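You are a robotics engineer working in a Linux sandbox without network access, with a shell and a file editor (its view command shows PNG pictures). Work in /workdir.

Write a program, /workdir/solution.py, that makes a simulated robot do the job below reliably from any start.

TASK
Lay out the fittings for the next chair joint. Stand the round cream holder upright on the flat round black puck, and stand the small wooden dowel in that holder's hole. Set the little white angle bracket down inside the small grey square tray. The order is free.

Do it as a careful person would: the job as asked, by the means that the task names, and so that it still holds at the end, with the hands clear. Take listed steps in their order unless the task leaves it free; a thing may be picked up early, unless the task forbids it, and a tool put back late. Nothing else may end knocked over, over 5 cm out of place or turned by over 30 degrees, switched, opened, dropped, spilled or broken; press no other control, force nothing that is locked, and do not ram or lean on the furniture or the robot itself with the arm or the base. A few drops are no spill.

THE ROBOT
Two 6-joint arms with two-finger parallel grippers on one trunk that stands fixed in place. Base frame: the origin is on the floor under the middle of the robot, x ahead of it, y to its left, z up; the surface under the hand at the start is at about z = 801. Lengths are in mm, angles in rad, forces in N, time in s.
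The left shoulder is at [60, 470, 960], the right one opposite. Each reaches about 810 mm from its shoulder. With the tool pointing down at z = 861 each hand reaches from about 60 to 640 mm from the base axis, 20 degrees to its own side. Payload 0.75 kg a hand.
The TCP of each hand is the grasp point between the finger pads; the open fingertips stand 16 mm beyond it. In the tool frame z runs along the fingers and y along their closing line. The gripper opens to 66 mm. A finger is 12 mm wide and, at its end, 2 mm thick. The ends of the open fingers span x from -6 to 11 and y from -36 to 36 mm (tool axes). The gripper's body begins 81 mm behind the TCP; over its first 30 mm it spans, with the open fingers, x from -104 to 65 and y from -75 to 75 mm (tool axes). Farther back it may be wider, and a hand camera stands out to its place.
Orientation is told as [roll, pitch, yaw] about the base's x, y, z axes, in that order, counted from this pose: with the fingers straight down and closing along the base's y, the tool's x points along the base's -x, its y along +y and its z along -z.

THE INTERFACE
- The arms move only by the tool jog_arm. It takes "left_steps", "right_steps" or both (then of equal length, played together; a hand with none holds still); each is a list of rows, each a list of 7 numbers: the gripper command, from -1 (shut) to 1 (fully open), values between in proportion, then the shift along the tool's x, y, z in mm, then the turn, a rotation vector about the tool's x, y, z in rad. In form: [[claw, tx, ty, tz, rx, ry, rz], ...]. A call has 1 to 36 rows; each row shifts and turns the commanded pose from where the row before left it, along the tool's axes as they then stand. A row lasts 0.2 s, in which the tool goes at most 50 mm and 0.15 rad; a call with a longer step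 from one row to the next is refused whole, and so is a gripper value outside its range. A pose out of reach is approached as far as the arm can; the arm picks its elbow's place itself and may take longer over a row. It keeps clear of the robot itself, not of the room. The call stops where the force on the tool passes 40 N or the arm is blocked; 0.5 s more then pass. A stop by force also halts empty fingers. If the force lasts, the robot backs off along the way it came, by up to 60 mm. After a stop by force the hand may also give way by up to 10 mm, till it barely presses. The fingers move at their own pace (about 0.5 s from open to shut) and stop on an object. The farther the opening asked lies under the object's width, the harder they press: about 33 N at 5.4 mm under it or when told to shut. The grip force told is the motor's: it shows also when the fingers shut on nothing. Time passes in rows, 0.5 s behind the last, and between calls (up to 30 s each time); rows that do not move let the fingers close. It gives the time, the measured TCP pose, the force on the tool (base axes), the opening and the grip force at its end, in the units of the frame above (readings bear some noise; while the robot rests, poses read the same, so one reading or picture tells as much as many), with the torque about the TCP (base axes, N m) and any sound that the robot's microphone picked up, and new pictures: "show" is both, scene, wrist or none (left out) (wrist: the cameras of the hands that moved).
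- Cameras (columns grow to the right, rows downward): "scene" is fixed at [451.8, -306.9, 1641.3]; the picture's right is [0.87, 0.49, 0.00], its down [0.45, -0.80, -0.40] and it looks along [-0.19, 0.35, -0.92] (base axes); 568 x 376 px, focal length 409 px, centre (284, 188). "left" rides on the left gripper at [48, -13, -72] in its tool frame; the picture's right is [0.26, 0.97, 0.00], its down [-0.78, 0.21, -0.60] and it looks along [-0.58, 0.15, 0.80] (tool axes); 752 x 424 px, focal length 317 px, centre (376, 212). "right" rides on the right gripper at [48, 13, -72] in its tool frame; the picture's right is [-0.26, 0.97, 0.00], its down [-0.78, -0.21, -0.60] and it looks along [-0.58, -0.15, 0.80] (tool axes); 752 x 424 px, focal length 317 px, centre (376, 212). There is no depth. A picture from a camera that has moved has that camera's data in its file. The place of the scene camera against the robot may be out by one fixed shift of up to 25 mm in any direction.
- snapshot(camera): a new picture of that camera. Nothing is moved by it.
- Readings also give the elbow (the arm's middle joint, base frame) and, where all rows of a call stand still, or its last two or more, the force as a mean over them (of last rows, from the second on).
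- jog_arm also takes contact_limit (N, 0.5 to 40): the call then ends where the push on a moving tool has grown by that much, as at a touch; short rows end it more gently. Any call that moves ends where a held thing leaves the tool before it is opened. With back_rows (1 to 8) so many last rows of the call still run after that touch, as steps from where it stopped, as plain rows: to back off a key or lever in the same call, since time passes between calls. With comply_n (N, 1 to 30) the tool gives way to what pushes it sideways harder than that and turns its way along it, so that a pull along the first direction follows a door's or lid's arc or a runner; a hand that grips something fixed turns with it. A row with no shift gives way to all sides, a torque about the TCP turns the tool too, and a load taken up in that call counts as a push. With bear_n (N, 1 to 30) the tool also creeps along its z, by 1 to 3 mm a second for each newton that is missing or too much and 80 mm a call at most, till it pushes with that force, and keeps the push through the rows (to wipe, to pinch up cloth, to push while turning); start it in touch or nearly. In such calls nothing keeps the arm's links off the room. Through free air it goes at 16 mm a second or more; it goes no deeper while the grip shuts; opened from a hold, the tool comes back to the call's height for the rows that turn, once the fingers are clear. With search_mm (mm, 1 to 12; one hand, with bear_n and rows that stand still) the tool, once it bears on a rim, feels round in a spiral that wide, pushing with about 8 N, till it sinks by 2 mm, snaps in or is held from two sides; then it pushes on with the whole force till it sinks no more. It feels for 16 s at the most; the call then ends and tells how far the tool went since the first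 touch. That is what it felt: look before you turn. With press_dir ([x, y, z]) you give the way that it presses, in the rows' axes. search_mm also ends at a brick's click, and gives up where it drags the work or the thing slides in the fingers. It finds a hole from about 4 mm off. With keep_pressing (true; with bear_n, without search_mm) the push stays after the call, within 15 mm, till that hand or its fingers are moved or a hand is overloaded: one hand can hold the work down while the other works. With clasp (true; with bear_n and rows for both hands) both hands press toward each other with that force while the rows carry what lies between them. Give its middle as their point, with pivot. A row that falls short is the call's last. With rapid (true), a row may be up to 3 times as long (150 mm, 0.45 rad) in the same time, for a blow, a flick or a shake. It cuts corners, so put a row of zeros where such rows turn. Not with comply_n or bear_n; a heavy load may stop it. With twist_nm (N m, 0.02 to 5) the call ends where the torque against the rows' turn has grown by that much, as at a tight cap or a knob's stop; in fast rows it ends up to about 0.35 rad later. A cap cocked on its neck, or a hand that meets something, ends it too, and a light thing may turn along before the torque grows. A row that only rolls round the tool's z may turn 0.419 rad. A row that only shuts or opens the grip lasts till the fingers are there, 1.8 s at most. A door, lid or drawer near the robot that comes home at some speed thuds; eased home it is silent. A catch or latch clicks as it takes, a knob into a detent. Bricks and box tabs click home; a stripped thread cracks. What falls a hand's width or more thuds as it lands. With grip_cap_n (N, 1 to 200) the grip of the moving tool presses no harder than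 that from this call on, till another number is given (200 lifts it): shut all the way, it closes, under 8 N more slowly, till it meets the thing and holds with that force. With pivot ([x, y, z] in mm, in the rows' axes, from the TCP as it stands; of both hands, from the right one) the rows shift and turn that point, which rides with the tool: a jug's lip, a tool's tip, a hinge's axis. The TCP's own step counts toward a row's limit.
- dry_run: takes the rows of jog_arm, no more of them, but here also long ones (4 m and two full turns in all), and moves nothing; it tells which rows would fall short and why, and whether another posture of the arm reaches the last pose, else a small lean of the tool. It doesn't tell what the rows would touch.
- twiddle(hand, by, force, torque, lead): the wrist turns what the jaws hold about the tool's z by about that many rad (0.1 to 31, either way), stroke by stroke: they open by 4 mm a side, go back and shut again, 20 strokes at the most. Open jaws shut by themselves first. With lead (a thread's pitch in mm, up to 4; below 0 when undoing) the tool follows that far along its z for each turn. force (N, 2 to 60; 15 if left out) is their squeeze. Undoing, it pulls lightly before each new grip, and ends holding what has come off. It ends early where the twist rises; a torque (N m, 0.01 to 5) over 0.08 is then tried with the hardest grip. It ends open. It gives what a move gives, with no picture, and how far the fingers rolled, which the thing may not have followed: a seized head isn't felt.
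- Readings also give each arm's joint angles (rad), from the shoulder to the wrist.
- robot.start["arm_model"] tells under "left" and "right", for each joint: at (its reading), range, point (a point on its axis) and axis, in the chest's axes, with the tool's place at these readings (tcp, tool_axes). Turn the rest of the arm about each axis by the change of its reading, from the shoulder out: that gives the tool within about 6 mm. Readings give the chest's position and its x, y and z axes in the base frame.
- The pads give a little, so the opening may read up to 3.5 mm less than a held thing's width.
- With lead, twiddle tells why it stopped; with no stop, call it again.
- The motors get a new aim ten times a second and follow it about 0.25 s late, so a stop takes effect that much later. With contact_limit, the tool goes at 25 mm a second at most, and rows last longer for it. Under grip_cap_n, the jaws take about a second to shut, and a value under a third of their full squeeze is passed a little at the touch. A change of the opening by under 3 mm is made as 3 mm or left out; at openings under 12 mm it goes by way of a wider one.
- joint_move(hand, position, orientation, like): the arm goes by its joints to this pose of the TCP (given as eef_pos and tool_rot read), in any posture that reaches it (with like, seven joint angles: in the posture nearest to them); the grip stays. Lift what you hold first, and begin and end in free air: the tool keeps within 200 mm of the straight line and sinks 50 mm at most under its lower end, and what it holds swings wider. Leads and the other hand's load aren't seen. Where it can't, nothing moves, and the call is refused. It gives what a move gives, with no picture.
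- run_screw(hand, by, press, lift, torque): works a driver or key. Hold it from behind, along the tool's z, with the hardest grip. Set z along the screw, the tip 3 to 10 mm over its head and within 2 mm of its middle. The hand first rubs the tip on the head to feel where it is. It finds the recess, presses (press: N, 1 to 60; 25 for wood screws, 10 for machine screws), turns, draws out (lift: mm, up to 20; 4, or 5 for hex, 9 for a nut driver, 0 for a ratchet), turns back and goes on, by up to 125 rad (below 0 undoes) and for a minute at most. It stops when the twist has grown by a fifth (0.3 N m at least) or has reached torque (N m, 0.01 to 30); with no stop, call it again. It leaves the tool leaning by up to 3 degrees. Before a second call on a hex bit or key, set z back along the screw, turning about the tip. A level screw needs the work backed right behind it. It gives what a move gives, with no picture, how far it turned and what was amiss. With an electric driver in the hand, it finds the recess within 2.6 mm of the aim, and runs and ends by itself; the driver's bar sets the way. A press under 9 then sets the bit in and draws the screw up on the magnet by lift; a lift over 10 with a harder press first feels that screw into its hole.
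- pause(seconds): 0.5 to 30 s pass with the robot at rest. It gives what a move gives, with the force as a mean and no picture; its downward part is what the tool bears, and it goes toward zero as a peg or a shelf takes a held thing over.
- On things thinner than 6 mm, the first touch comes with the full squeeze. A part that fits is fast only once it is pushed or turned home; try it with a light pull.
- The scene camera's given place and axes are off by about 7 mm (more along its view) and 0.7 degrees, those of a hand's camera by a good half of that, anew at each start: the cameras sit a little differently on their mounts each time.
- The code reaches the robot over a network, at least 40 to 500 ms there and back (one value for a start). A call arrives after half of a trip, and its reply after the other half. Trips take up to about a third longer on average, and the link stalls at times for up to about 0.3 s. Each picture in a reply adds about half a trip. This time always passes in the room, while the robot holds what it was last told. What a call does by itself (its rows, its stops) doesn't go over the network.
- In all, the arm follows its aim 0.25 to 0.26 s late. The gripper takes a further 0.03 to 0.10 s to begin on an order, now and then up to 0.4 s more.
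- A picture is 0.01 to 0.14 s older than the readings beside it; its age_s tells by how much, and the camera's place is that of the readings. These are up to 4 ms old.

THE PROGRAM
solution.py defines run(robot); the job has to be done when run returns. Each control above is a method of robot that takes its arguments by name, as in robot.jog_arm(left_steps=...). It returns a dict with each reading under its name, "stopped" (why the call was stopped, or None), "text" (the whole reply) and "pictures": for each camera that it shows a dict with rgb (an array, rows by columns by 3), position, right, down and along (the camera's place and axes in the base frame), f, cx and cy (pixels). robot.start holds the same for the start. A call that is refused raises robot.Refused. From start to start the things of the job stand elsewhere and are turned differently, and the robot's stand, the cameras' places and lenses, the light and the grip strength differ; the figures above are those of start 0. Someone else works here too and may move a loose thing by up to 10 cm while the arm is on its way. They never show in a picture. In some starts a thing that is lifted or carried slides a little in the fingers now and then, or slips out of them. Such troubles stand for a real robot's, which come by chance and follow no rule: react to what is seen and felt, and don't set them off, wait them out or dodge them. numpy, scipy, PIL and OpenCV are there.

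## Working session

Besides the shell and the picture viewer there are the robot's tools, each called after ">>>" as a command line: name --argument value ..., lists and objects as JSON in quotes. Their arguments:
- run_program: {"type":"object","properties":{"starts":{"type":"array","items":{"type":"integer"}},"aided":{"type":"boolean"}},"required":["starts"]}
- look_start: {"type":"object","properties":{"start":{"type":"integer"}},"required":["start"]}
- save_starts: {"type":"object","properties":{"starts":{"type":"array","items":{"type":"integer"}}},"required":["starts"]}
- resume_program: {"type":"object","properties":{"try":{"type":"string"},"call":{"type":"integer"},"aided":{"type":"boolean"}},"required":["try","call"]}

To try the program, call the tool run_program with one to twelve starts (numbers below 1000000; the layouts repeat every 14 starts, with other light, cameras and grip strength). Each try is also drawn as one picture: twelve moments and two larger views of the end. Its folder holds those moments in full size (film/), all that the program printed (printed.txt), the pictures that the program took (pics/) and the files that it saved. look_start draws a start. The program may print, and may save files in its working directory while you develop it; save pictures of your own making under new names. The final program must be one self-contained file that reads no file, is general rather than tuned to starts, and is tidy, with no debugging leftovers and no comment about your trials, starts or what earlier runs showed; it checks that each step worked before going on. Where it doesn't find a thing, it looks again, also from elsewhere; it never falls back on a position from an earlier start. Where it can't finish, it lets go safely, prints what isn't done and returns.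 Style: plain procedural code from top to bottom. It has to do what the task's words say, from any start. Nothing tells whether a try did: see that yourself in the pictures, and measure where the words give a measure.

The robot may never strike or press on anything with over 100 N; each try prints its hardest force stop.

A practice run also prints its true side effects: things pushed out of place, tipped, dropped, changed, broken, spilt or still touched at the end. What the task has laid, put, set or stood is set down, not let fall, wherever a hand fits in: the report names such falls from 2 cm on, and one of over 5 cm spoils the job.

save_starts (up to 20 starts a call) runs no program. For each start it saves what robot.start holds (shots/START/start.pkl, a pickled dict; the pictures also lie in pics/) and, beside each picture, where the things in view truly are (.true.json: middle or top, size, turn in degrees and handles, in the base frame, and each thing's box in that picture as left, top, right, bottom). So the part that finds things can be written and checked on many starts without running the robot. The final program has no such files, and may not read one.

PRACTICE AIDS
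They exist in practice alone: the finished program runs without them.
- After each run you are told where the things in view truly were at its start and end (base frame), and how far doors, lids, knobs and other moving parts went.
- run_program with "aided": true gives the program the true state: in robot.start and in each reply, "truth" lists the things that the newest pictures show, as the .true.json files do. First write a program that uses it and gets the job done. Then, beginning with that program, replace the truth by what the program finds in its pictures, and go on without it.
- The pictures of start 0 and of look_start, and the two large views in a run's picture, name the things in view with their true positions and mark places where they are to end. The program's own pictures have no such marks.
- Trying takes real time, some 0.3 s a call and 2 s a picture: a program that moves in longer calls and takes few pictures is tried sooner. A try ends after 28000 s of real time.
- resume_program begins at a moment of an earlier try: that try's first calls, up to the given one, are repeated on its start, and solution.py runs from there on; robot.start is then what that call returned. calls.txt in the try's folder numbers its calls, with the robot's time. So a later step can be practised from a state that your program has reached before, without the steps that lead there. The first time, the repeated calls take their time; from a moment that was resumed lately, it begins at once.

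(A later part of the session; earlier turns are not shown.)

```bash
cd /workdir; cat src/c_motion.py src/d_plan.py
```

```text
# ---------------------------------------------------------------- moving

UPPER_ARM, FOREARM, HAND = 305.9, 300.0, 200.0
# Usable ranges of waist, shoulder, elbow and the three wrist joints: short of the stops, of the
# stretched arm and of the straight wrist.
LOW = np.array([-2.0, -1.4, 0.30, -2.9, 0.25, -2.9])
HIGH = np.array([2.0, 1.35, 2.7, 2.9, 2.1, 2.9])
# How far friction makes each joint trail its command, turning forward and backward.
TRAIL = np.array([[2, 10, 6, 4, 4, 4], [-2, -25, -6, -4, -4, -4]]) / 1000
TRAIL_SPREAD = np.array([6, 25, 20, 10, 15, 8]) / 1000


def shoulder(hand):
    return np.array([60.0, 470.0 * SIDE[hand], 960.0])


def joints(hand, T):
    wrist = place(T) - HAND * T[:3, 2] - shoulder(hand)
    span = norm(wrist)
    elbow = np.arccos(np.clip((span ** 2 - UPPER_ARM ** 2 - FOREARM ** 2) / (2 * UPPER_ARM * FOREARM), -1, 1))
    upper = np.arccos(wrist[2] / span) - np.arctan2(FOREARM * np.sin(elbow), UPPER_ARM + FOREARM * np.cos(elbow))
    W = (about_z(heading(wrist)) @ about_y(upper + elbow)).T[:3, :3] @ T[:3, :3]
    return np.array([heading(wrist), upper, elbow, heading(W[:, 2]),
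                     np.arccos(np.clip(W[2, 2], -1, 1)), np.arctan2(W[2, 1], -W[2, 0])])


def forward(hand, q):
    T = pose(shift=shoulder(hand)) @ about_z(q[0]) @ about_y(q[1]) @ pose(shift=UP * UPPER_ARM)
    T = T @ about_y(q[2]) @ pose(shift=UP * FOREARM)
    return T @ about_z(q[3]) @ about_y(q[4]) @ about_z(q[5]) @ pose(shift=UP * HAND)


def reading(reply, hand):
    T = pose(shift=reply[hand + "_eef_pos"])
    T[:3, :3] = Rotation.from_euler("xyz", reply[hand + "_tool_rot"]).as_matrix() * (-1, 1, -1)
    return T


def tool(w, hand):
    """The tool's pose as read, with the tilt that its camera has found the reading to miss."""
    T = reading(w.reply, hand)
    return turned(T, w.arms[hand].tilt, place(T))


def opening(w, hand):
    return w.reply[hand + "_grip_width"]


def send(w, hand, rows):
    arm = w.arms[hand]
    for first in range(0, len(rows), 36):
        steps = [[arm.claw, *map(float, row)] for row in rows[first:first + 36]]
        w.reply = w.robot.jog_arm(**{hand + "_steps": steps})
        if w.reply["stopped"] or "out of reach" in w.reply["text"]:
            arm.aim = slack_aim(w, hand)
            raise Trouble(f"the {hand} arm stopped: {w.reply['stopped'] or 'out of reach'}")


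def follow(w, hand, path):
    """Leads the tool along the poses, commanding each joint ahead by as much as it trails."""
    arm = w.arms[hand]
    here = joints(hand, reading(w.reply, hand))
    lead = np.clip(joints(hand, arm.aim) - here, arm.trail[1], arm.trail[0])
    sense, rows = np.zeros(6), []
    for T in path:
        q = joints(hand, turned(T, -arm.tilt, place(T)))
        moving = abs(q - here) > 0.0007
        sense, here = np.where(moving, np.sign(q - here), sense), np.where(moving, q, here)
        lead = np.select([sense > 0, sense < 0], arm.trail, lead)
        aim = forward(hand, q + lead)
        gap = inv(arm.aim) @ aim
        for left in range(1 + int(max(norm(place(gap)) / 45, norm(turn_of(gap)) / 0.14)), 0, -1):
            step = between(np.eye(4), inv(arm.aim) @ aim, 1 / left)
            rows.append(np.r_[place(step), turn_of(step)])
            arm.aim = arm.aim @ step
    send(w, hand, rows + [np.zeros(6)])
    trail = joints(hand, arm.aim) - joints(hand, reading(w.reply, hand))
    arm.trail += 0.5 * (trail - arm.trail) * [sense > 0, sense < 0]
    arm.trail = np.sort(np.clip(arm.trail, TRAIL - TRAIL_SPREAD, TRAIL + TRAIL_SPREAD), 0)[::-1]


def eased(rows):
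    count = int(rows) + 1
    return (1 - np.cos(np.pi * np.arange(1, count + 1) / count)) / 2


def line(A, B, pace):
    step = inv(A) @ B
    return [between(A, B, s) for s in eased(max(norm(place(step)) / pace, norm(turn_of(step)) / 0.06))]


def move(w, hand, T, within=2.5, pace=8.0):
    """Moves straight to the pose, and corrects if the reading is not that near it."""
    for _ in range(3):
        follow(w, hand, line(tool(w, hand), T, pace))
        if norm((place(T) - place(tool(w, hand))) * (1, 1, 0.7)) < within:
            break


def command(w, hand, aim):
    step, w.arms[hand].aim = inv(w.arms[hand].aim) @ aim, aim
    send(w, hand, [np.r_[place(step), turn_of(step)]])


def lower(w, hand, goal, play=2.0):
    """Sinks to the pose in small steps, or until something bears the tool. Gives the height that is left.

    It waits a little whenever it is out of line by more than the play. The arm is soft, so that it
    presses with a few newtons at most.
    """
    arm = w.arms[hand]
    follow(w, hand, [shifted(tool(w, hand), -UP)])
    heights, forces, waited = [], [], 0
    while True:
        T = tool(w, hand)
        miss = place(goal) - place(T)
        forces.append(w.reply[hand + "_contact_force"][2])
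        if not waited:
            heights.append(-miss[2])
        stalled = len(heights) > 4 and heights[-5] - heights[-1] < 2
        if miss[2] > -0.8 or stalled or forces[-1] > max(np.percentile(forces, 60), 5) + 5:
            return -miss[2]
        waited = waited + 1 if norm(miss[:2]) > play and waited < 4 else 0
        step = np.clip(0.8 * miss, -3, 3) * FLAT - UP * (0 if waited else 2)
        command(w, hand, turned(shifted(arm.aim, step), 0.3 * turn_of(goal @ inv(T)), place(arm.aim)))


def slack_aim(w, hand):
    """The command at which no joint pulls either way."""
    return forward(hand, joints(hand, reading(w.reply, hand)) + w.arms[hand].trail.mean(0))


def set_opening(w, hand, width):
    w.arms[hand].claw = float(np.clip(2 * width / OPEN - 1, -1, 1))
    send(w, hand, [np.zeros(6)])


def obstacles(w, skip=()):
    """Upright cylinders (middle, radius, top) around the things whose places are known."""
    for kind, T in w.at.items():
        if kind not in skip:
            points, centre = apply(T, THINGS[kind].points), middle(kind, T)
            top = points[:, 2].max() + (20 if kind == "holder" and "dowel" not in w.at else 0)
            yield centre[:2], norm((points - centre)[:, :2], axis=1).max(), top


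def ground_under(points, cylinders, margin):
    """The height of what lies under each point: the table, a thing, the robot's stand or the fixtures."""
    ground = np.where(on_bench(points), TABLE, np.where(points[:, 0] < BENCH[0, 0], TABLE + 45, TABLE + 130))
    for centre, radius, top in cylinders:
        ground = np.where(norm(points[:, :2] - centre, axis=1) < radius + margin, np.maximum(ground, top), ground)
    return ground


def travel(w, hand, goal):
    """Goes to a pose in free air by turning the joints evenly, just high enough to clear everything."""
    arm = w.arms[hand]
    arm.tilt = np.zeros(3)
    start = tool(w, hand)
    a, b = joints(hand, start), joints(hand, goal)
    rows = max(norm(place(goal) - place(start)) / 18, abs(b - a).max() / 0.08)
    shares = eased(max(rows, 2))
    path = [forward(hand, a + s * (b - a)) for s in shares]
    points = np.vstack(hand_points(round(opening(w, hand))))
    if arm.holds:
        points = np.vstack([points, apply(arm.grip, THINGS[arm.holds].points[::3])])
    cylinders = list(obstacles(w, [arm.holds]))
    height = 20 + max(T[2, 3] + np.max(ground_under(P, cylinders, 25) - P[:, 2])
                      for T in [start] + path for P in [apply(T, points)])
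    first, last = max(start[2, 3], height), max(goal[2, 3], height)
    if first > start[2, 3] + 3:
        move(w, hand, shifted(start, UP * (first - start[2, 3])), within=6)
    follow(w, hand, [shifted(T, UP * (first + s * (last - first) - T[2, 3])) for s, T in zip(shares, path)])
    move(w, hand, goal, within=4)


def park(w, hand):
    """Takes an empty hand out of the way and out of the scene camera's sight."""
    spot = shifted(leaning(0, 0), (255, 420 * SIDE[hand], 1085))
    if norm(place(spot) - place(tool(w, hand))) > 30:
        travel(w, hand, spot)


# ---------------------------------------------------------------- choosing postures

LENS = np.array([48.0, 0.0, -72.0])
PAD = np.array([3.7, 0.0, 11.0])
TIP_CORNERS = grid((-1.3, 8.7), [0], [16])
# The line of sight between the open fingers, in the tool's axes.
BETWEEN = np.array([-0.38, 0.0, 0.925])


def facing(T, point, distance):
    """The tool, turned as in T, placed so that its camera sees the point from that far."""
    return shifted(T, point - apply(T, LENS + distance * BETWEEN))


def backed_off(T, distance):
    return T @ pose(shift=-distance * BETWEEN)


def strain(hand, T, width, cylinders, floor=TABLE):
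    """How awkward a pose is, by its nearness to the joints' limits and to things; inf if it won't do."""
    q = joints(hand, T)
    room = np.minimum(q - LOW, HIGH - q)
    if room.min() < 0:
        return np.inf
    tips, body = (apply(T, points) for points in hand_points(width))
    points = np.vstack([tips, body])
    gap = np.min(body[:, 2] - ground_under(body, (), 0)) + TABLE - min(floor, TABLE)
    for centre, radius, top in cylinders:
        gap = min(gap, np.maximum(norm(points[:, :2] - centre, axis=1) - radius, points[:, 2] - top).min())
    if gap < 2:
        return np.inf
    spare_reach = UPPER_ARM * (1 - np.cos(q[2] / 2)) * 2
    return np.exp(-room / 0.2).sum() + 6 * np.exp(-spare_reach / 16) + 4 * np.exp(-gap / 8) + 0.03 * abs(q[3])


def yaws_around(hand, point, step):
    return heading(point - shoulder(hand)) + np.arange(-90, 91, step) * DEG


def gripping(point, yaw, lean, tips):
    """The tool with its pads' middle over the point and its fingertips at that height."""
    T = leaning(yaw, lean * DEG)
    return shifted(T, (point - apply(T, PAD)) * FLAT + UP * (tips - apply(T, TIP_CORNERS)[:, 2].min()))


def grips(w, hand, kind):
    """Ways to take a thing: the tool's pose, the thing's pose to go with it, its width there and a cost."""
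    T = w.at[kind]
    foot = apply(T, THINGS[kind].points)[:, 2].min()
    if kind == "dowel":
        # By one end, leaning back, so that the free end can be turned to point down.
        for D, lean in product((T, T @ pose((np.pi, 0, 0), (0, 0, 40))), (-30, -22, -38)):
            yield gripping(apply(D, (0, 0, 31.5)), heading(D[:, 2]), lean, foot), D, 8, abs(lean + 30) / 30
    elif kind == "holder":
        # By the neck, leaning as much as the reach to the puck needs.
        for yaw, lean in product(yaws_around(hand, place(T), 15), range(15, 61, 5)):
            yield gripping(place(T), yaw, lean, foot + 17.5), T, 25, abs(lean - 30) / 60
    else:
        # By the faces of an upright leg, or across the ridge if it lies like a tent.
        point, across, width = [((-9.5, 0, 11), 0, 3), ((-9.5, 0, 13), 0, 3), ((-9, 0, 2), 1, 20)][w.way[kind]]
        for flip, lean in product((-1, 1), (0, 10, 20, 30)):
            yaw = heading(T[:, across]) + flip * 90 * DEG
            tips = apply(T, THINGS[kind].points)[:, 2].max() - 10
            yield gripping(apply(T, point), yaw, lean, tips), T, width, abs(lean - 10) / 60


def seat(w, kind, yaw):
    """The pose in which the thing is let go; for the bracket the yaw counts from the tray's."""
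    base = w.at[JOBS[kind].base]
    if kind == "bracket":
        T = about_z(heading(base[:, 0]) + yaw) @ THINGS[kind].rests[w.way[kind]]
        T = shifted(T, -middle(kind, T) * FLAT)
    else:
        T = about_z(yaw)
    return shifted(T, place(base) + UP * JOBS[kind].seat)


def aside(w, hand, kind, T, side):
    """A pose beside and above the seat from which the hand sees the base past what it holds, and how far
    that pose lies over the one with the best view."""
    job = JOBS[kind]
    T = shifted(T, UP * (job.rim - job.seat + 24))
    lens = T @ w.arms[hand].mount
    to_base = middle(job.base, w.at[job.base]) - place(lens)
    sight = lens[:3, :3] @ (0.48 * side, -0.3, 1)
    shift = to_base - sight * np.clip(to_base[2] / min(sight[2], -0.01), 145, 200)
    excess = max(-shift[2], 0)
    return shifted(T, shift + UP * excess), excess


def puttings(w, hand, kind, grip, width, q):
    """Ways to set a held thing down, best first: cost, the seat's yaw, the tool's pose there and aside."""
    base = JOBS[kind].base
    cylinders, floor = list(obstacles(w, (kind, base))), w.at[base][2, 3]
    yaws = np.arange(0, 360, 12) if kind != "bracket" else np.add.outer([0, 90, 180, 270], [0, -12, 12]).ravel()
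    found = []
    for yaw in yaws * DEG:
        T = seat(w, kind, yaw) @ inv(grip)
        cost = strain(hand, T, width, cylinders, floor) + 0.1 * norm(joints(hand, T) - q)
        cost += 2 * abs(np.sin(2 * yaw)) * (kind == "bracket")
        for side in (-1, 1) if cost < np.inf else ():
            A, excess = aside(w, hand, kind, T, side)
            held = apply(A @ grip, THINGS[kind].points[::6])
            blocked = np.min(held[:, 2] - ground_under(held, cylinders, 12)) < 10
            more = 0.5 * min(strain(hand, A, width, cylinders, floor), 20) + 10 * blocked + excess / 40
            found.append((cost + more, yaw, T, A))
    return sorted(found, key=lambda entry: entry[0])


def plan_pick(w, kind, in_place=None):
    """The hand and grip that suit both the taking and the setting down."""
    cylinders = list(obstacles(w, ["puck", kind] if kind == "holder" and stacked(w) else [kind]))
    options = []
    for hand in SIDE:
        for T, D, width, cost in grips(w, hand, kind):
            wide = OPEN if kind == "holder" else width + 24
            cost += strain(hand, T, wide, cylinders, apply(D, THINGS[kind].points)[:, 2].min())
            if cost < np.inf:
                look = facing(T, middle(kind, D), 190)
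                cost += 0.5 * strain(hand, look, OPEN, cylinders)
                if hand == in_place and norm(turn_of(inv(look) @ tool(w, hand))) < 14 * DEG:
                    cost -= 0.8
                options.append(SimpleNamespace(cost=cost, hand=hand, T=T, D=D, width=width, wide=wide, look=look))
    best, least = None, np.inf
    for o in sorted(options, key=lambda o: o.cost):
        if o.cost < least:
            ways = puttings(w, o.hand, kind, inv(o.T) @ o.D, o.width, joints(o.hand, o.T))
            if ways and o.cost + ways[0][0] < least:
                best, least = o, o.cost + ways[0][0]
    if best is None:
        raise Trouble(f"no grip brings the {kind} to the {JOBS[kind].base}")
    return best


def stacked(w):
    return "puck" in w.at and norm((place(w.at["puck"]) - place(w.at["holder"]))[:2]) < 35


def viewpoints(w, hand, kind, leans, distances):
    """Poses from which an empty hand has a thing in plain sight, with their costs."""
    centre = middle(kind, w.at[kind])
    cylinders = list(obstacles(w))
    others = [c for c in cylinders if norm(c[0] - centre[:2]) > 20]
    for yaw, lean, distance in product(yaws_around(hand, centre, 15), leans, distances):
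        T = facing(leaning(yaw, lean * DEG), centre, distance)
        cost = strain(hand, T, OPEN, cylinders) + (distance - distances[0]) / 100 + abs(lean - leans[0]) / 40
        if cost < np.inf:
            sight = np.linspace(centre, apply(T, LENS), 30)[4:]
            yield cost + 1.5 * np.any(sight[:, 2] < ground_under(sight, others, 20) + 15), T


def plan_put(w, hand, kind):
    """The seat's yaw, the pose aside, and a pose from which the other hand watches at about a right angle."""
    arm, base = w.arms[hand], JOBS[kind].base
    width = round(opening(w, hand))
    ways = puttings(w, hand, kind, arm.grip, width, joints(hand, tool(w, hand)))[:16]
    if ways and not JOBS[kind].watched:
        return SimpleNamespace(yaw=ways[0][1], aside=ways[0][3])
    posts = list(viewpoints(w, OTHER[hand], base, (40, 30, 48), (220, 260, 310, 370)))
    watcher, holder = np.vstack(hand_points(OPEN)), np.vstack(hand_points(width))
    centre = middle(base, w.at[base])
    best, least = None, np.inf
    for cost, yaw, T, A in ways:
        tree, tree_aside = cKDTree(apply(T, holder)), cKDTree(apply(A, holder))
        for more, P in posts:
            angle = abs(np.angle(np.exp(1j * (heading(P[:, 1]) - heading(T[:, 1])))))
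            total = cost + more + 1.5 * (angle - 95 * DEG) ** 2
            if total < least:
                points = apply(P, watcher)
                gap = min(tree.query(points)[0].min(), tree_aside.query(points)[0].min())
                hidden = tree_aside.query(np.linspace(centre, apply(P, LENS), 20))[0].min() < 45
                total += 3 * hidden + 20 * np.exp(-gap / 15)
                if total < least and gap > 35:
                    best, least = SimpleNamespace(yaw=yaw, aside=A, post=P), total
    if best is None:
        raise Trouble(f"the {base} is out of reach with this grip")
    return best
```

```bash
cd /workdir; cat src/e_work.py src/z_dev.py
```

```text
# ---------------------------------------------------------------- looking

def hand_views(w, *hands):
    """Pictures from these hands' cameras, taken together with fresh readings."""
    still = {hand + "_steps": [[w.arms[hand].claw] + [0.0] * 6] for hand in hands}
    w.reply = w.robot.jog_arm(show="wrist", **still)
    return [make_view(w.reply["pictures"][hand], tool(w, hand) @ w.arms[hand].mount, tool(w, hand), opening(w, hand))
            for hand in hands]


def look(w, camera):
    if camera in SIDE:
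        return hand_views(w, camera)[0]
    picture = w.robot.snapshot(camera=camera)["pictures"][camera]
    return make_view(picture, shifted(camera_pose(picture), w.scene_shift))


def level(w, hand, T, tilt):
    """Things stand upright, so a tilt that they seem to have is the hand's own. Gives T set upright."""
    w.arms[hand].tilt = w.arms[hand].tilt - tilt
    return turned(T, -tilt, place(tool(w, hand)))


def note(w, kind, found, hand=None):
    """Keeps a thing's pose. A hand's sighting also tells how far the scene camera is out."""
    w.way[kind] = found.way
    w.at[kind] = level(w, hand, found.T, found.tilt) if hand else found.T
    if not hand:
        w.from_scene[kind] = middle(kind, found.T) - w.scene_shift
    elif kind in w.from_scene:
        offset = (middle(kind, w.at[kind]) - w.from_scene.pop(kind)) * FLAT
        if norm(offset) < 55:
            w.scene_offsets.append(offset)
            change = np.median(w.scene_offsets, 0) - w.scene_shift
            w.scene_shift = w.scene_shift + change
            for other in w.from_scene:
                w.at[other] = shifted(w.at[other], change)


def forget(w, kind):
    w.at.pop(kind, None)
    w.from_scene.pop(kind, None)


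def survey(w):
    """Parks the hands and takes the rough places of all things from the scene camera."""
    for hand in SIDE:
        park(w, hand)
    view = look(w, "scene")
    for kind in THINGS:
        forget(w, kind)
        found = find(view, kind)
        if found:
            note(w, kind, found)
            if kind in ("holder", "dowel"):
                view = covered(view, THINGS[kind].parts, found.T, 1)


def without_others(w, view, kind):
    """The view without the holder, part of which could be taken for the dowel or the bracket."""
    if kind in ("dowel", "bracket") and "holder" in w.at and "holder" not in w.from_scene:
        return covered(view, THINGS["holder"].parts, w.at["holder"])
    return view


def search(w, kind):
    """Looks over the bench with the hands' cameras for a thing that the scene camera doesn't show."""
    for hand, (x, y) in product(SIDE, ((330, 60), (520, 30), (520, 260), (330, 280))):
        spot = np.array([x, y * SIDE[hand], TABLE])
        park(w, OTHER[hand])
        travel(w, hand, facing(leaning(heading(spot - shoulder(hand)), 10 * DEG), spot, 330))
        found = find(without_others(w, look(w, hand), kind), kind)
        if found:
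            return note(w, kind, found, hand)
    raise Trouble(f"the {kind} is nowhere to be seen")


def spot(w, hand, view, kind):
    """Finds a thing in a hand's view, where it was last seen or wherever it has been moved to nearby."""
    near = middle(kind, w.at[kind])
    found = find(view, kind, near) or find(view, kind, near, 140)
    if found:
        note(w, kind, found, hand)
    return found


def inspect(w, kind, leans):
    """A close look at a thing, if need be from several sides. Gives the view and the thing as found in it."""
    for attempt in range(2):
        if attempt or kind not in w.at:
            search(w, kind)
        options = [(cost, hand, T) for hand in SIDE for cost, T in viewpoints(w, hand, kind, leans, (190, 240, 300))]
        for _ in range(2):
            if options:
                _, hand, T = min(options, key=lambda option: option[0])
                park(w, OTHER[hand])
                travel(w, hand, T)
                view = look(w, hand)
                found = spot(w, hand, view, kind)
                if found:
                    return altered(view, T=turned(view.T, -found.tilt, place(tool(w, hand))))
                options = [o for o in options if norm(turn_of(inv(T) @ o[2])) > 40 * DEG]
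    raise Trouble(f"the {kind} can't be made out")


def dowel_in_holder(w, view):
    holder = w.at["holder"]
    view = altered(covered(view, THINGS["holder"].parts, holder), floor=holder[2, 3] + 35)
    across = np.arange(-3, 3.1, 0.5)
    score, shift = match(view, "dowel", THINGS["dowel"].parts, shifted(holder, UP * 14),
                         grid(across, across, range(-2, 23)), 1.2, least=0.25)
    return score > 0.6 and shift[2] < 6


def holder_on_puck(w, view):
    """Whether the puck shows under the holder and is centred on it; notes its place if it shows."""
    view = covered(view, THINGS["holder"].parts, w.at["holder"], 2)
    view.maps = {"puck": 0.45 * view.maps["puck"]}
    under, across = shifted(w.at["holder"], UP * -14), np.arange(-20, 20.1, 0.8)
    score, shift = match(view, "puck", [lathe((23, 0), (23, 14))], under, grid(across, across, [0]), 1.0, least=0.3)
    if score > 0.6:
        forget(w, "puck")
        w.at["puck"] = shifted(under, shift)
    return score > 0.6 and norm(shift) < 4.5


def bracket_in_tray(w, view):
    tray = w.at["tray"]
    found = find(view, "bracket", place(tray), 24, allowance=0.12)
    if not found:
        return False
    lens, centre = place(view.T), middle("bracket", found.T)
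    height = tray[2, 3] + JOBS["bracket"].seat + middle("bracket", THINGS["bracket"].rests[found.way])[2]
    centre = lens + (centre - lens) * (height - lens[2]) / (centre[2] - lens[2])
    return np.all(abs(apply(inv(tray), centre)[:2]) < (8, 10))


def next_job(w):
    """Looks at the work as it stands, and names the first thing that is not yet in its place."""
    survey(w)
    view = inspect(w, "holder", (40, 32, 48))
    done = {"dowel": dowel_in_holder(w, view), "holder": holder_on_puck(w, view), "bracket": False}
    if done["dowel"]:
        forget(w, "dowel")
    if all((done["dowel"], done["holder"])):
        done["bracket"] = bracket_in_tray(w, inspect(w, "tray", (0, 10, 20)))
    w.undone = [kind for kind in JOBS if not done[kind]]
    return w.undone[0] if w.undone else None


# ---------------------------------------------------------------- taking and setting down

def approach(w, kind):
    """Brings a hand to where it sees the thing and can go straight in to grip it."""
    hand = None
    for _ in range(5):
        plan = plan_pick(w, kind, hand)
        if plan.hand == hand:
            away = inv(plan.look) @ tool(w, hand)
            if norm(turn_of(away)) < 14 * DEG and norm(place(away)) < 60:
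                return plan
        hand = plan.hand
        park(w, OTHER[hand])
        travel(w, hand, plan.look)
        if not spot(w, hand, without_others(w, look(w, hand), kind), kind):
            raise Trouble(f"the {kind} is not where it was seen")
    raise Trouble(f"the {kind}'s pose stays unclear")


def check_held(w, hand):
    arm = w.arms[hand]
    if abs(opening(w, hand) - arm.width + 1) > (1.7 if arm.width < 5 else 4):
        raise Trouble(f"the {arm.holds} is not in the fingers")


def pick(w, kind):
    """Takes a thing, correcting by the hand's camera on the way in. Gives the hand that holds it."""
    plan = approach(w, kind)
    hand, arm = plan.hand, w.arms[plan.hand]
    grip, w.at[kind] = inv(plan.T) @ plan.D, plan.D
    flat = kind == "dowel"
    for distance, height in ((55, 0), (6, 10)):
        move(w, hand, shifted(backed_off(w.at[kind] @ inv(grip), distance), UP * height), pace=5)
        set_opening(w, hand, plan.wide)
        found = refine(look(w, hand), kind, w.at[kind], 9, least=0.5, tilt=1.5)
        if found.score < THINGS[kind].sure - 0.15:
            raise Trouble(f"the {kind} has moved")
        w.at[kind] = level(w, hand, found.T, found.tilt * (not flat))
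    # The dowel is so low that the fingertips have to feel for the table.
    if lower(w, hand, shifted(w.at[kind] @ inv(grip), -UP * 6 * flat)) > 4 + 6 * flat:
        raise Trouble(f"the fingers don't get down to the {kind}")
    command(w, hand, slack_aim(w, hand))
    set_opening(w, hand, plan.width + 7)
    set_opening(w, hand, 0)
    arm.holds, arm.grip, arm.width, arm.taken = kind, grip, plan.width, tool(w, hand)
    check_held(w, hand)
    move(w, hand, shifted(tool(w, hand), UP * 22), within=6, pace=4)
    check_held(w, hand)
    return hand


def held_unknown(w, hand):
    """The held thing's pose: it can slide and turn between the pads, but hardly across them."""
    T = tool(w, hand)
    return unknown(T @ w.arms[hand].grip, apply(T, PAD), (2.5, 0.4, 2.5), (0.7, 4, 0.7), T)


def watch(w, hand, kind, link):
    """Measures the held thing and its base in the hand's own picture and in that of the other hand, if it watches;
    link is the watching camera's pose against the base. Gives the link anew."""
    arm, job = w.arms[hand], JOBS[kind]
    own, *others = hand_views(w, hand, OTHER[hand]) if job.watched else hand_views(w, hand)
    check_held(w, hand)
    T, B = tool(w, hand), w.at[job.base]
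    held = held_unknown(w, hand)
    base = unknown(B, place(B), 4, (1, 1, 3))
    camera = unknown(B @ link, place(B), 8, 1.5)
    for reach in (7, 1.5):
        of_held, of_base = [], []
        sides = [(covered(altered(view, T=camera.T), fingers(opening(w, hand)), T), camera) for view in others]
        for view, moves in [(own, None)] + sides:
            clear = covered(view, THINGS[job.base].parts, base.T) if job.alike else view
            of_held.append(sighting(clear, kind, held, reach, 0.35, moves))
            of_base.append(sighting(covered(view, THINGS[kind].parts, held.T, 4), job.base, base, reach, 0.25, moves))
        fit(of_held + of_base, [held, base, camera])
    if of_base[-1].score < 0.5:
        raise Trouble(f"the {job.base} has moved")
    if max(seen.score for seen in of_held) < 0.5:
        raise Trouble(f"the {kind} has shifted in the fingers")
    arm.grip = inv(T) @ held.T
    w.at[job.base] = level(w, hand, base.T, base.change[3:] * FLAT)
    return inv(base.T) @ camera.T


def come_beside(w, hand, kind):
    """Carries the held thing to beside its base and finds that base, wherever it stands by then."""
    base = JOBS[kind].base
    for _ in range(4):
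        plan, expected = plan_put(w, hand, kind), place(w.at[base])
        travel(w, hand, plan.aside)
        check_held(w, hand)
        view, held = look(w, hand), held_unknown(w, hand)
        fit([sighting(view, kind, held, 9, 0.4)], [held])
        w.arms[hand].grip = inv(tool(w, hand)) @ held.T
        if spot(w, hand, covered(view, THINGS[kind].parts, held.T), base):
            if norm((place(w.at[base]) - expected)[:2]) < 25:
                return plan
        else:
            found = find(look(w, "scene"), base, expected, 140)
            if not found:
                break
            note(w, base, found)
    raise Trouble(f"the {base} is not where it was seen")


def post_watcher(w, hand, base, post):
    """Brings the watching hand to its post. Gives its camera's pose against the base."""
    travel(w, hand, post)
    view = look(w, hand)
    found = find(view, base, place(w.at[base]))
    if not found:
        raise Trouble(f"the {hand} hand can't see the {base}")
    period = THINGS[base].period
    yaw = heading(w.at[base][:, 0]) - heading(found.T[:, 0])
    return inv(found.T @ about_z(np.round(yaw / period) * period if period else yaw)) @ view.T


def put(w, hand, kind):
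    """Centres the held thing over its base, lowers it to its seat and lets go."""
    arm, job = w.arms[hand], JOBS[kind]
    plan = come_beside(w, hand, kind)
    link = post_watcher(w, OTHER[hand], job.base, plan.post) if job.watched else pose()
    misses = 0
    for _ in range(16):
        hover = shifted(seat(w, kind, plan.yaw) @ inv(arm.grip), UP * (job.rim - job.seat + 14))
        move(w, hand, hover, pace=5)
        link = watch(w, hand, kind, link)
        T, goal = tool(w, hand), seat(w, kind, plan.yaw) @ inv(arm.grip)
        if norm((place(goal) - place(T))[:2]) < 4 and norm(turn_of(goal @ inv(T))) < 3 * DEG:
            # If it keeps landing on the rim, the aim is shifted a little, each time another way.
            aside = apply(about_z(2.4 * misses), (0.8 * (misses > 2), 0, -job.sink))
            if lower(w, hand, shifted(goal, aside), job.play) < job.sink + job.spare:
                return release(w, hand)
            misses += 1
    raise Trouble(f"the {kind} won't go to its seat")


def release(w, hand):
    arm = w.arms[hand]
    kind, arm.holds = arm.holds, None
    forget(w, kind)
    w.at[kind] = tool(w, hand) @ arm.grip
    command(w, hand, slack_aim(w, hand))
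    set_opening(w, hand, arm.width + 6)
    if kind == "holder":
        set_opening(w, hand, arm.width + 24)
    move(w, hand, shifted(tool(w, hand), UP * 40), within=8, pace=5)
    set_opening(w, hand, OPEN)


def let_go(w):
    """Sets a thing that is still held back where it was taken from, and opens and raises the hands."""
    for hand, arm in w.arms.items():
        if arm.holds and opening(w, hand) > 0.4 * arm.width:
            park(w, OTHER[hand])
            travel(w, hand, shifted(arm.taken, UP * 20))
            lower(w, hand, shifted(arm.taken, UP * -6))
            release(w, hand)
        arm.holds = None
        if opening(w, hand) < OPEN - 3:
            move(w, hand, shifted(tool(w, hand), UP * 30), within=8)
            set_opening(w, hand, OPEN)


def run(robot):
    start = robot.start
    w = SimpleNamespace(robot=robot, reply=start, arms={}, at={}, way={}, from_scene={}, scene_offsets=[],
                        scene_shift=np.zeros(3), undone=list(JOBS))
    for hand in SIDE:
        T = reading(start, hand)
        w.arms[hand] = SimpleNamespace(aim=T, claw=1.0, trail=TRAIL.copy(), tilt=np.zeros(3), holds=None,
                                       mount=find_mount(start["pictures"][hand], T, opening(w, hand)))
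    for _ in range(10):
        try:
            let_go(w)
            kind = next_job(w)
            if kind is None:
                break
            for needed in (kind, JOBS[kind].base):
                if needed not in w.at:
                    search(w, needed)
            put(w, pick(w, kind), kind)
        except (Trouble, robot.Refused) as trouble:
            print(f"Trying again: {trouble}.")
    let_go(w)
    for hand in SIDE:
        park(w, hand)
    for kind in w.undone:
        print(f"Not done: {JOBS[kind].words}.")


# ================================================================ DEV
import pickle as _pk, time as _tm, traceback as _tb, sys as _sys
np.set_printoptions(linewidth=200, suppress=True, precision=1)
_N = {'dowel holder 1': 'holder', 'locating puck': 'puck', 'wooden dowel': 'dowel', 'seat bracket': 'bracket', 'bracket tray': 'tray'}
_D = SimpleNamespace(n=0, calls=0, truth={}, w=None, k=0, depth=0, log=[], quiet=None)


_print, _out = print, open('dev.txt', 'w')
def print(*a):
    _print(*a, file=_out, flush=True)
    if str(a[0]).startswith(('Trying', 'Not done', 'Traceback', 'calls', '!')): _print(f'#{_D.calls}', *a)


def _caller(skip=('send', 'follow', 'move', '_w', '<lambda>', 'ease', 'call')):
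    f = _sys._getframe(2); out = []
    while f:
        n = f.f_code.co_name
        if not n.startswith('_') and n not in ('<module>', 'send', 'follow', 'look', 'hand_views', 'run') and n not in out: out.append(n)
        if n == 'run': break
        f = f.f_back
    return '<'.join(out[:3])


class _Robot:
    def __init__(s, r): s.r = r; s.start = r.start; s.Refused = r.Refused
    def __getattr__(s, name):
        def _call(**kw):
            r = getattr(s.r, name)(**kw); _D.calls += 1
            for t in r.get('truth') or []:
                if t['name'] in _N: _D.truth[_N[t['name']]] = t
            _D.truth_now = {_N[t['name']]: t for t in r.get('truth') or [] if t['name'] in _N}
            if name == 'jog_arm' and 'show' not in kw:
                h = 'left' if 'left_steps' in kw else 'right'
                T = tool(SimpleNamespace(reply=r, arms=_D.w.arms), h); a = _D.w.arms[h]
                if any(k in r['text'].lower() for k in ('heard', 'sound', 'thud', 'left the', 'slip')): print('!', r['text'][-200:].replace('\n', ' '))
                if _D.quiet is not None and not r['stopped']:
                    _D.quiet.append(place(T)); return r
                print(f"   #{_D.calls} t={r['clock']:.0f} {h[0]} {len(kw[h + '_steps']):2d} p", place(T), 'F', np.array(r[h + '_contact_force']),
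                      'w', r[h + '_grip_width'], r['stopped'] or '', _caller(), *( [r['text'][-300:]] if r['stopped'] or 'reach' in r['text'] or 'heard' in r['text'] or 'sound' in r['text'].lower() else []))
            return r
        return _call


_make_view = make_view
def make_view(picture, T, tool=None, opening=0):
    v = _make_view(picture, T, tool, opening); v.rgb = picture['rgb']; v.id = _D.calls; v.tool = tool; v.opening = opening
    return v


def _keep(w, v, camera):
    v.cam = camera
    _D.log.append(dict(call=_D.calls, cam=camera, T=v.T, tool=v.tool, opening=v.opening, f=v.f, centre=v.centre, truth=_D.truth_now, at=dict(w.at), way=dict(w.way), who=_caller(),
                       reply={k: x for k, x in w.reply.items() if k not in ('pictures', 'text')}, arms={h: dict(vars(a)) for h, a in w.arms.items()}))


_look, _hand_views = look, hand_views
def look(w, camera):
    v = _look(w, camera)
    if camera == 'scene': _keep(w, v, camera)
    return v


def hand_views(w, *hands):
    vs = _hand_views(w, *hands)
    for v, h in zip(vs, hands): _keep(w, v, h)
    return vs


_lower = lower
def lower(w, hand, goal, *a):
    _D.quiet = []
    try:
        return _lower(w, hand, goal, *a)
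    finally:
        q, _D.quiet = _D.quiet, None
        print(f"   #{_D.calls} lower", place(goal), ' '.join(f"{norm((p - place(goal))[:2]):.1f}/{p[2] - goal[2, 3]:.1f}" for p in q), 'F', w.reply[hand + '_contact_force'], _caller())


def _draw(view, items, text):
    sc = 2
    g = 110 / max(np.percentile(view.rgb, 70), 20)
    im = cv2.resize(np.clip(view.rgb * min(g, 1.6), 0, 255).astype(np.uint8), None, fx=sc, fy=sc, interpolation=cv2.INTER_CUBIC)
    e = cv2.Canny((cv2.resize(view.free, None, fx=sc, fy=sc, interpolation=cv2.INTER_NEAREST) < .5).astype(np.uint8) * 255, 50, 100) > 0
    im[e] = (0, 120, 255)
    cs = []
    for v, parts, T, col in items:
        P, N = outline(v, parts, T, 140)
        if len(P) == 0: continue
        U = (project(v, P) + .5) * sc; cs.append(U)
        for u in U.astype(int):
            if 0 <= u[0] < im.shape[1] and 0 <= u[1] < im.shape[0]: im[u[1]:u[1] + 1, u[0]:u[0] + 2] = col
    if cs:
        U = np.vstack(cs); c = ((U.min(0) + U.max(0)) / 2).astype(int).clip(250, [im.shape[1] - 250, im.shape[0] - 250])
        im = im[c[1] - 250:c[1] + 250, c[0] - 250:c[0] + 250].copy()
    else:
        im = cv2.resize(im, (500, 282))
    cv2.putText(im, text, (3, 14), 0, .5, (0, 255, 0), 1)
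    _D.k += 1
    cv2.imwrite(f'o_{view.id:03d}_{_D.k:03d}.png', im[..., ::-1])


def _err(kind, T):
    t = _D.truth.get(kind)
    return f"true {np.array(t['centre'])} err {middle(kind, T) - t['centre']}" if t and 'centre' in t else ''


_find = find
def find(view, kind, near=None, reach=50, **k):
    _D.depth += 1; t = _tm.process_time()
    f = _find(view, kind, near, reach, **k)
    _D.depth -= 1
    print(f"  find #{view.id} {getattr(view, 'cam', '')} {kind} {_tm.process_time() - t:.1f}s", *([f"{f.score:.2f} way {f.way}", middle(kind, f.T), 'tilt', f.tilt / DEG, _err(kind, f.T)] if f else ['NONE']), _caller())
    if view.close: _draw(view, [(view, THINGS[kind].parts, f.T, (255, 0, 0))] if f else [], f"{view.id} find {kind} {f.score if f else 0:.2f}")
    return f


_fit = fit
def fit(sightings, unknowns):
    _fit(sightings, unknowns)
    if _D.depth == 0:
        print(f"  fit", *[f"#{s.view.id} {s.kind} {s.score:.2f}" for s in sightings], '|', *[f"{u.change[:3]}{u.change[3:] / DEG}" for u in unknowns], _caller())
        bodies = {s.kind: s.body.T for s in sightings if s.kind in THINGS}
        for k, T in bodies.items(): print('      ', k, middle(k, T), _err(k, T))
        for i, _ in {(s.view.id, id(s.view.rgb)): 0 for s in sightings if s.reach != 7}:
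            ss = [s for s in sightings if id(s.view.rgb) == _]
            _draw(ss[0].view, [(s.view, s.parts, s.body.T, c) for s, c in zip(ss, ((255, 0, 0), (0, 255, 0)))], f"{i} fit " + ' '.join(f"{s.kind} {s.score:.2f}" for s in ss))


def _trace(name):
    f = globals()[name]
    def _w(*a, **k):
        if a and isinstance(a[0], SimpleNamespace) and hasattr(a[0], 'arms'): _D.w = a[0]
        if name not in ('let_go',): print(f"> {name}", *[x for x in a if isinstance(x, str)])
        r = f(*a, **k)
        if isinstance(r, (bool, np.bool_, str)) or name == 'next_job': print(f"< {name} = {r}")
        return r
    globals()[name] = _w
for _n in 'let_go next_job search inspect dowel_in_holder holder_on_puck bracket_in_tray pick put release come_beside post_watcher'.split(): _trace(_n)

_run = run
def run(robot):
    try:
        _run(_Robot(robot))
    except Exception:
        print(_tb.format_exc())
    finally:
        _pk.dump(_D.log, open('log.pkl', 'wb'))
        print('calls', _D.calls, 'cpu', round(_tm.process_time()))
```

```bash
cd /workdir; cat dev/ld.py; cat dev/d12.py; cat dev/ed.py; cat dev/show.sh; cat dev/ov.py; ls runs | tail -30; ls dev
```

```text
import glob,pickle,json,time,sys
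from PIL import Image, ImageDraw
for f in sorted(glob.glob('/workdir/src/[a-y]_*.py')): exec(compile(open(f).read(),f,'exec'))
np.set_printoptions(linewidth=200,suppress=True,precision=2)
NAMES={'dowel holder 1':'holder','locating puck':'puck','wooden dowel':'dowel','seat bracket':'bracket','bracket tray':'tray'}
def rd(r,h):
    T=pose(shift=r[h+'_eef_pos']); T[:3,:3]=Rotation.from_euler('xyz',r[h+'_tool_rot']).as_matrix()@np.diag([-1.,1,-1]); return T
def overlay(rgb,view,items,sc=1,gain=1,mask=False):
    im=cv2.resize(np.clip(rgb*float(gain),0,255).astype(np.uint8),None,fx=sc,fy=sc,interpolation=cv2.INTER_CUBIC)
    if mask:
        m=cv2.resize(view.free,None,fx=sc,fy=sc,interpolation=cv2.INTER_NEAREST)<.5; im[m]=im[m]*[.8,.8,1]+[0,0,0]; e=cv2.Canny(m.astype(np.uint8)*255,50,100)>0; im[e]=(0,120,255)
    for parts,T,col in items:
        P,N=outline(view,parts,T,200)
        for u in (project(view,P)+.5)*sc:
            if 0<=u[0]<im.shape[1] and 0<=u[1]<im.shape[0]: im[int(u[1]),int(u[0])]=col
    return im
def sheet(ims,cols,out='/workdir/m.png'):
    h=max(i.shape[0] for i in ims);w=max(i.shape[1] for i in ims); W=np.zeros((h*(-(-len(ims)//cols)),w*cols,3),np.uint8)
    for k,i in enumerate(ims): W[k//cols*h:k//cols*h+i.shape[0],k%cols*w:k%cols*w+i.shape[1]]=i
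    Image.fromarray(W).save(out)
def label(im,t): cv2.putText(im,t,(3,12),0,.42,(0,255,0),1); return im
def truth_of(s,cam='scene'): return {NAMES[t['name']]:t for t in json.load(open(f'/workdir/shots/{s}/pics/000_{cam}.true.json'))['things'] if t['name'] in NAMES}
def rundir(n): return glob.glob(f'/workdir/runs/{int(n):03d}_*')[0] if str(n).isdigit() else '/workdir/runs/'+n
def entries(n):
    L=pickle.load(open(rundir(n)+'/log.pkl','rb'))
    for c in ('scene','left','right'):
        fs=sorted(glob.glob(rundir(n)+f'/pics/*_{c}.png'),key=lambda f:int(f.split('/')[-1].split('_')[0]))[1:]
        for e,f in zip([e for e in L if e['cam']==c],fs): e['file']=f
    return [e for e in L if 'file' in e]
def view_of(n,e):
    rgb=np.array(Image.open(e['file']).convert('RGB'))
    p=dict(rgb=rgb,f=e['f'],cx=e['centre'][0]+.5,cy=e['centre'][1]+.5)
    v=make_view(p,e['T'],e['tool'],e['opening']); v.rgb=rgb; return v
def entry(n,call,cam=None): return [e for e in entries(n) if e['call']==call and cam in(None,e['cam'])][0]
def crop(im,view,point,sc,size=400):
    u=((project(view,np.array(point,float))+.5)*sc).astype(int).clip(0,[im.shape[1],im.shape[0]]); h=size//2
    return np.pad(im,((h,h),(h,h),(0,0)))[u[1]:u[1]+size,u[0]:u[0]+size].copy()
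def heat(m): return cv2.applyColorMap(np.clip(m*64+64,0,255).astype(np.uint8),cv2.COLORMAP_TURBO)[...,::-1]
from ld import *
ims=[]
for spec in sys.argv[1:]:
    run,call,k=spec.split(':'); e=entry(run,int(call)); v=view_of(run,e); near=middle(k,e['at'][k])
    spots=grid(np.arange(near[0]-50,near[0]+50,2),np.arange(near[1]-50,near[1]+50,2),TABLE+np.arange(-24,41,8))
    C=candidates(v,k,spots); print(spec,'true',e['truth'].get(k,{}).get('centre'),place(v.T)); best=None
    for s,T,w in C[:4]:
        g=refine(v,k,T,3); print('  cand %.2f'%s,middle(k,T),'-> %.2f'%g.score,middle(k,g.T),g.tilt/DEG)
        if best is None or g.score>best.score: best=g
    T=best.T if best else e['at'][k]; c=middle(k,T); sc=np.clip(5/pixels_per_mm(v,c),1,5)
    ims.append(label(crop(overlay(v.rgb,v,[(THINGS[k].parts,T,(255,0,0))],sc=sc,gain=1.0),v,c,sc,380),spec))
    ims.append(crop(overlay(heat(v.maps[k]),v,[(THINGS[k].parts,T,(255,255,255))],sc=sc,gain=1.0),v,c,sc,380))
sheet(ims,4)
def sub(f,a,b):
    s=open(f).read(); assert s.count(a)==1,(f,a,s.count(a)); open(f,'w').write(s.replace(a,b))
def cut(f,a,b,new):
    s=open(f).read(); i=s.index(a); j=s.index(b,i) if b else len(s); open(f,'w').write(s[:i]+new+s[j:])
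a,b,c,d,e,z=('/workdir/src/'+n for n in 'a_geometry.py b_vision.py c_motion.py d_plan.py e_work.py z_dev.py'.split())
#!/bin/sh
grep -v "^   #[0-9]* t=.*[0-9]  [a-z_<]*$" /workdir/runs/$1*/dev.txt | grep -v "^> \(dowel_in\|holder_on\|bracket_in\|release\|next_job\|come_b\|post_w\|inspect\)\|scene .*survey\|^< pick" | cut -c1-${2:-210}
import sys,glob,numpy as np
from PIL import Image
# ov.py run ids...  (a-b ranges allowed)
run=sys.argv[1]; run=run if '/' in run else glob.glob(f'/workdir/runs/{int(run):03d}_*')[0]
ids=[]
for a in sys.argv[2:]:
    ids+=list(range(int(a.split('-')[0]),int(a.split('-')[-1])+1))
fs=[f for i in ids for f in sorted(glob.glob(f'{run}/o_{i:03d}_*'))][:12]
ims=[Image.open(f) for f in fs]; cols=3 if len(ims)<=9 else 4
W=Image.new('RGB',(500*min(cols,len(ims)),500*(-(-len(ims)//cols))))
for k,i in enumerate(ims): W.paste(i,(500*(k%cols),500*(k//cols)))
W.save('/workdir/m.png'); print(len(fs))
003_start0
004_start0
005_start8
008_start0
009_start0
010_start0
010_start3
011_start0
011_start3
012_start0
013_start0
013_start1
014_start1
014_start2
014_start3
014_start4
014_start5
014_start6
015_start10
015_start11
015_start12
015_start13
015_start14
015_start15
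015_start16
015_start17
015_start18
015_start7
015_start8
015_start9
D.npy
X.npy
an1.py
an2.py
an3.py
arm.py
base.py
chk1.py
d1.py
d10.py
d11.py
d12.py
d2.py
d3.py
d4.py
d5.py
d6.py
d7.py
d8.py
d9.py
ed.py
geo1.py
geo2.py
kin.py
lag1.py
ld.py
mont.py
ov.py
probe1.py
probe2.py
show.sh
st1.py
t2.py
t3.py
t_mount.py
t_plan.py
t_scene.py
vis0.py
z1.py
z2.py
```

```bash
cd /workdir; python3 - <<'E'
import cv2, numpy as np
ims=[]
for s in range(14):
    im=cv2.imread(f'shots/{s}/pics/000_scene.png')
    if im is None:
        import glob; im=cv2.imread(glob.glob(f'shots/{s}/pics/*scene.png')[0])
    im=cv2.resize(im,(500,331)); cv2.putText(im,str(s),(5,20),0,.7,(0,255,0),2); ims.append(im)
while len(ims)%4: ims.append(np.zeros_like(ims[0]))
cv2.imwrite('m.png',np.vstack([np.hstack(ims[i:i+4]) for i in range(0,len(ims),4)]))
E
```

```text
(no output)
```

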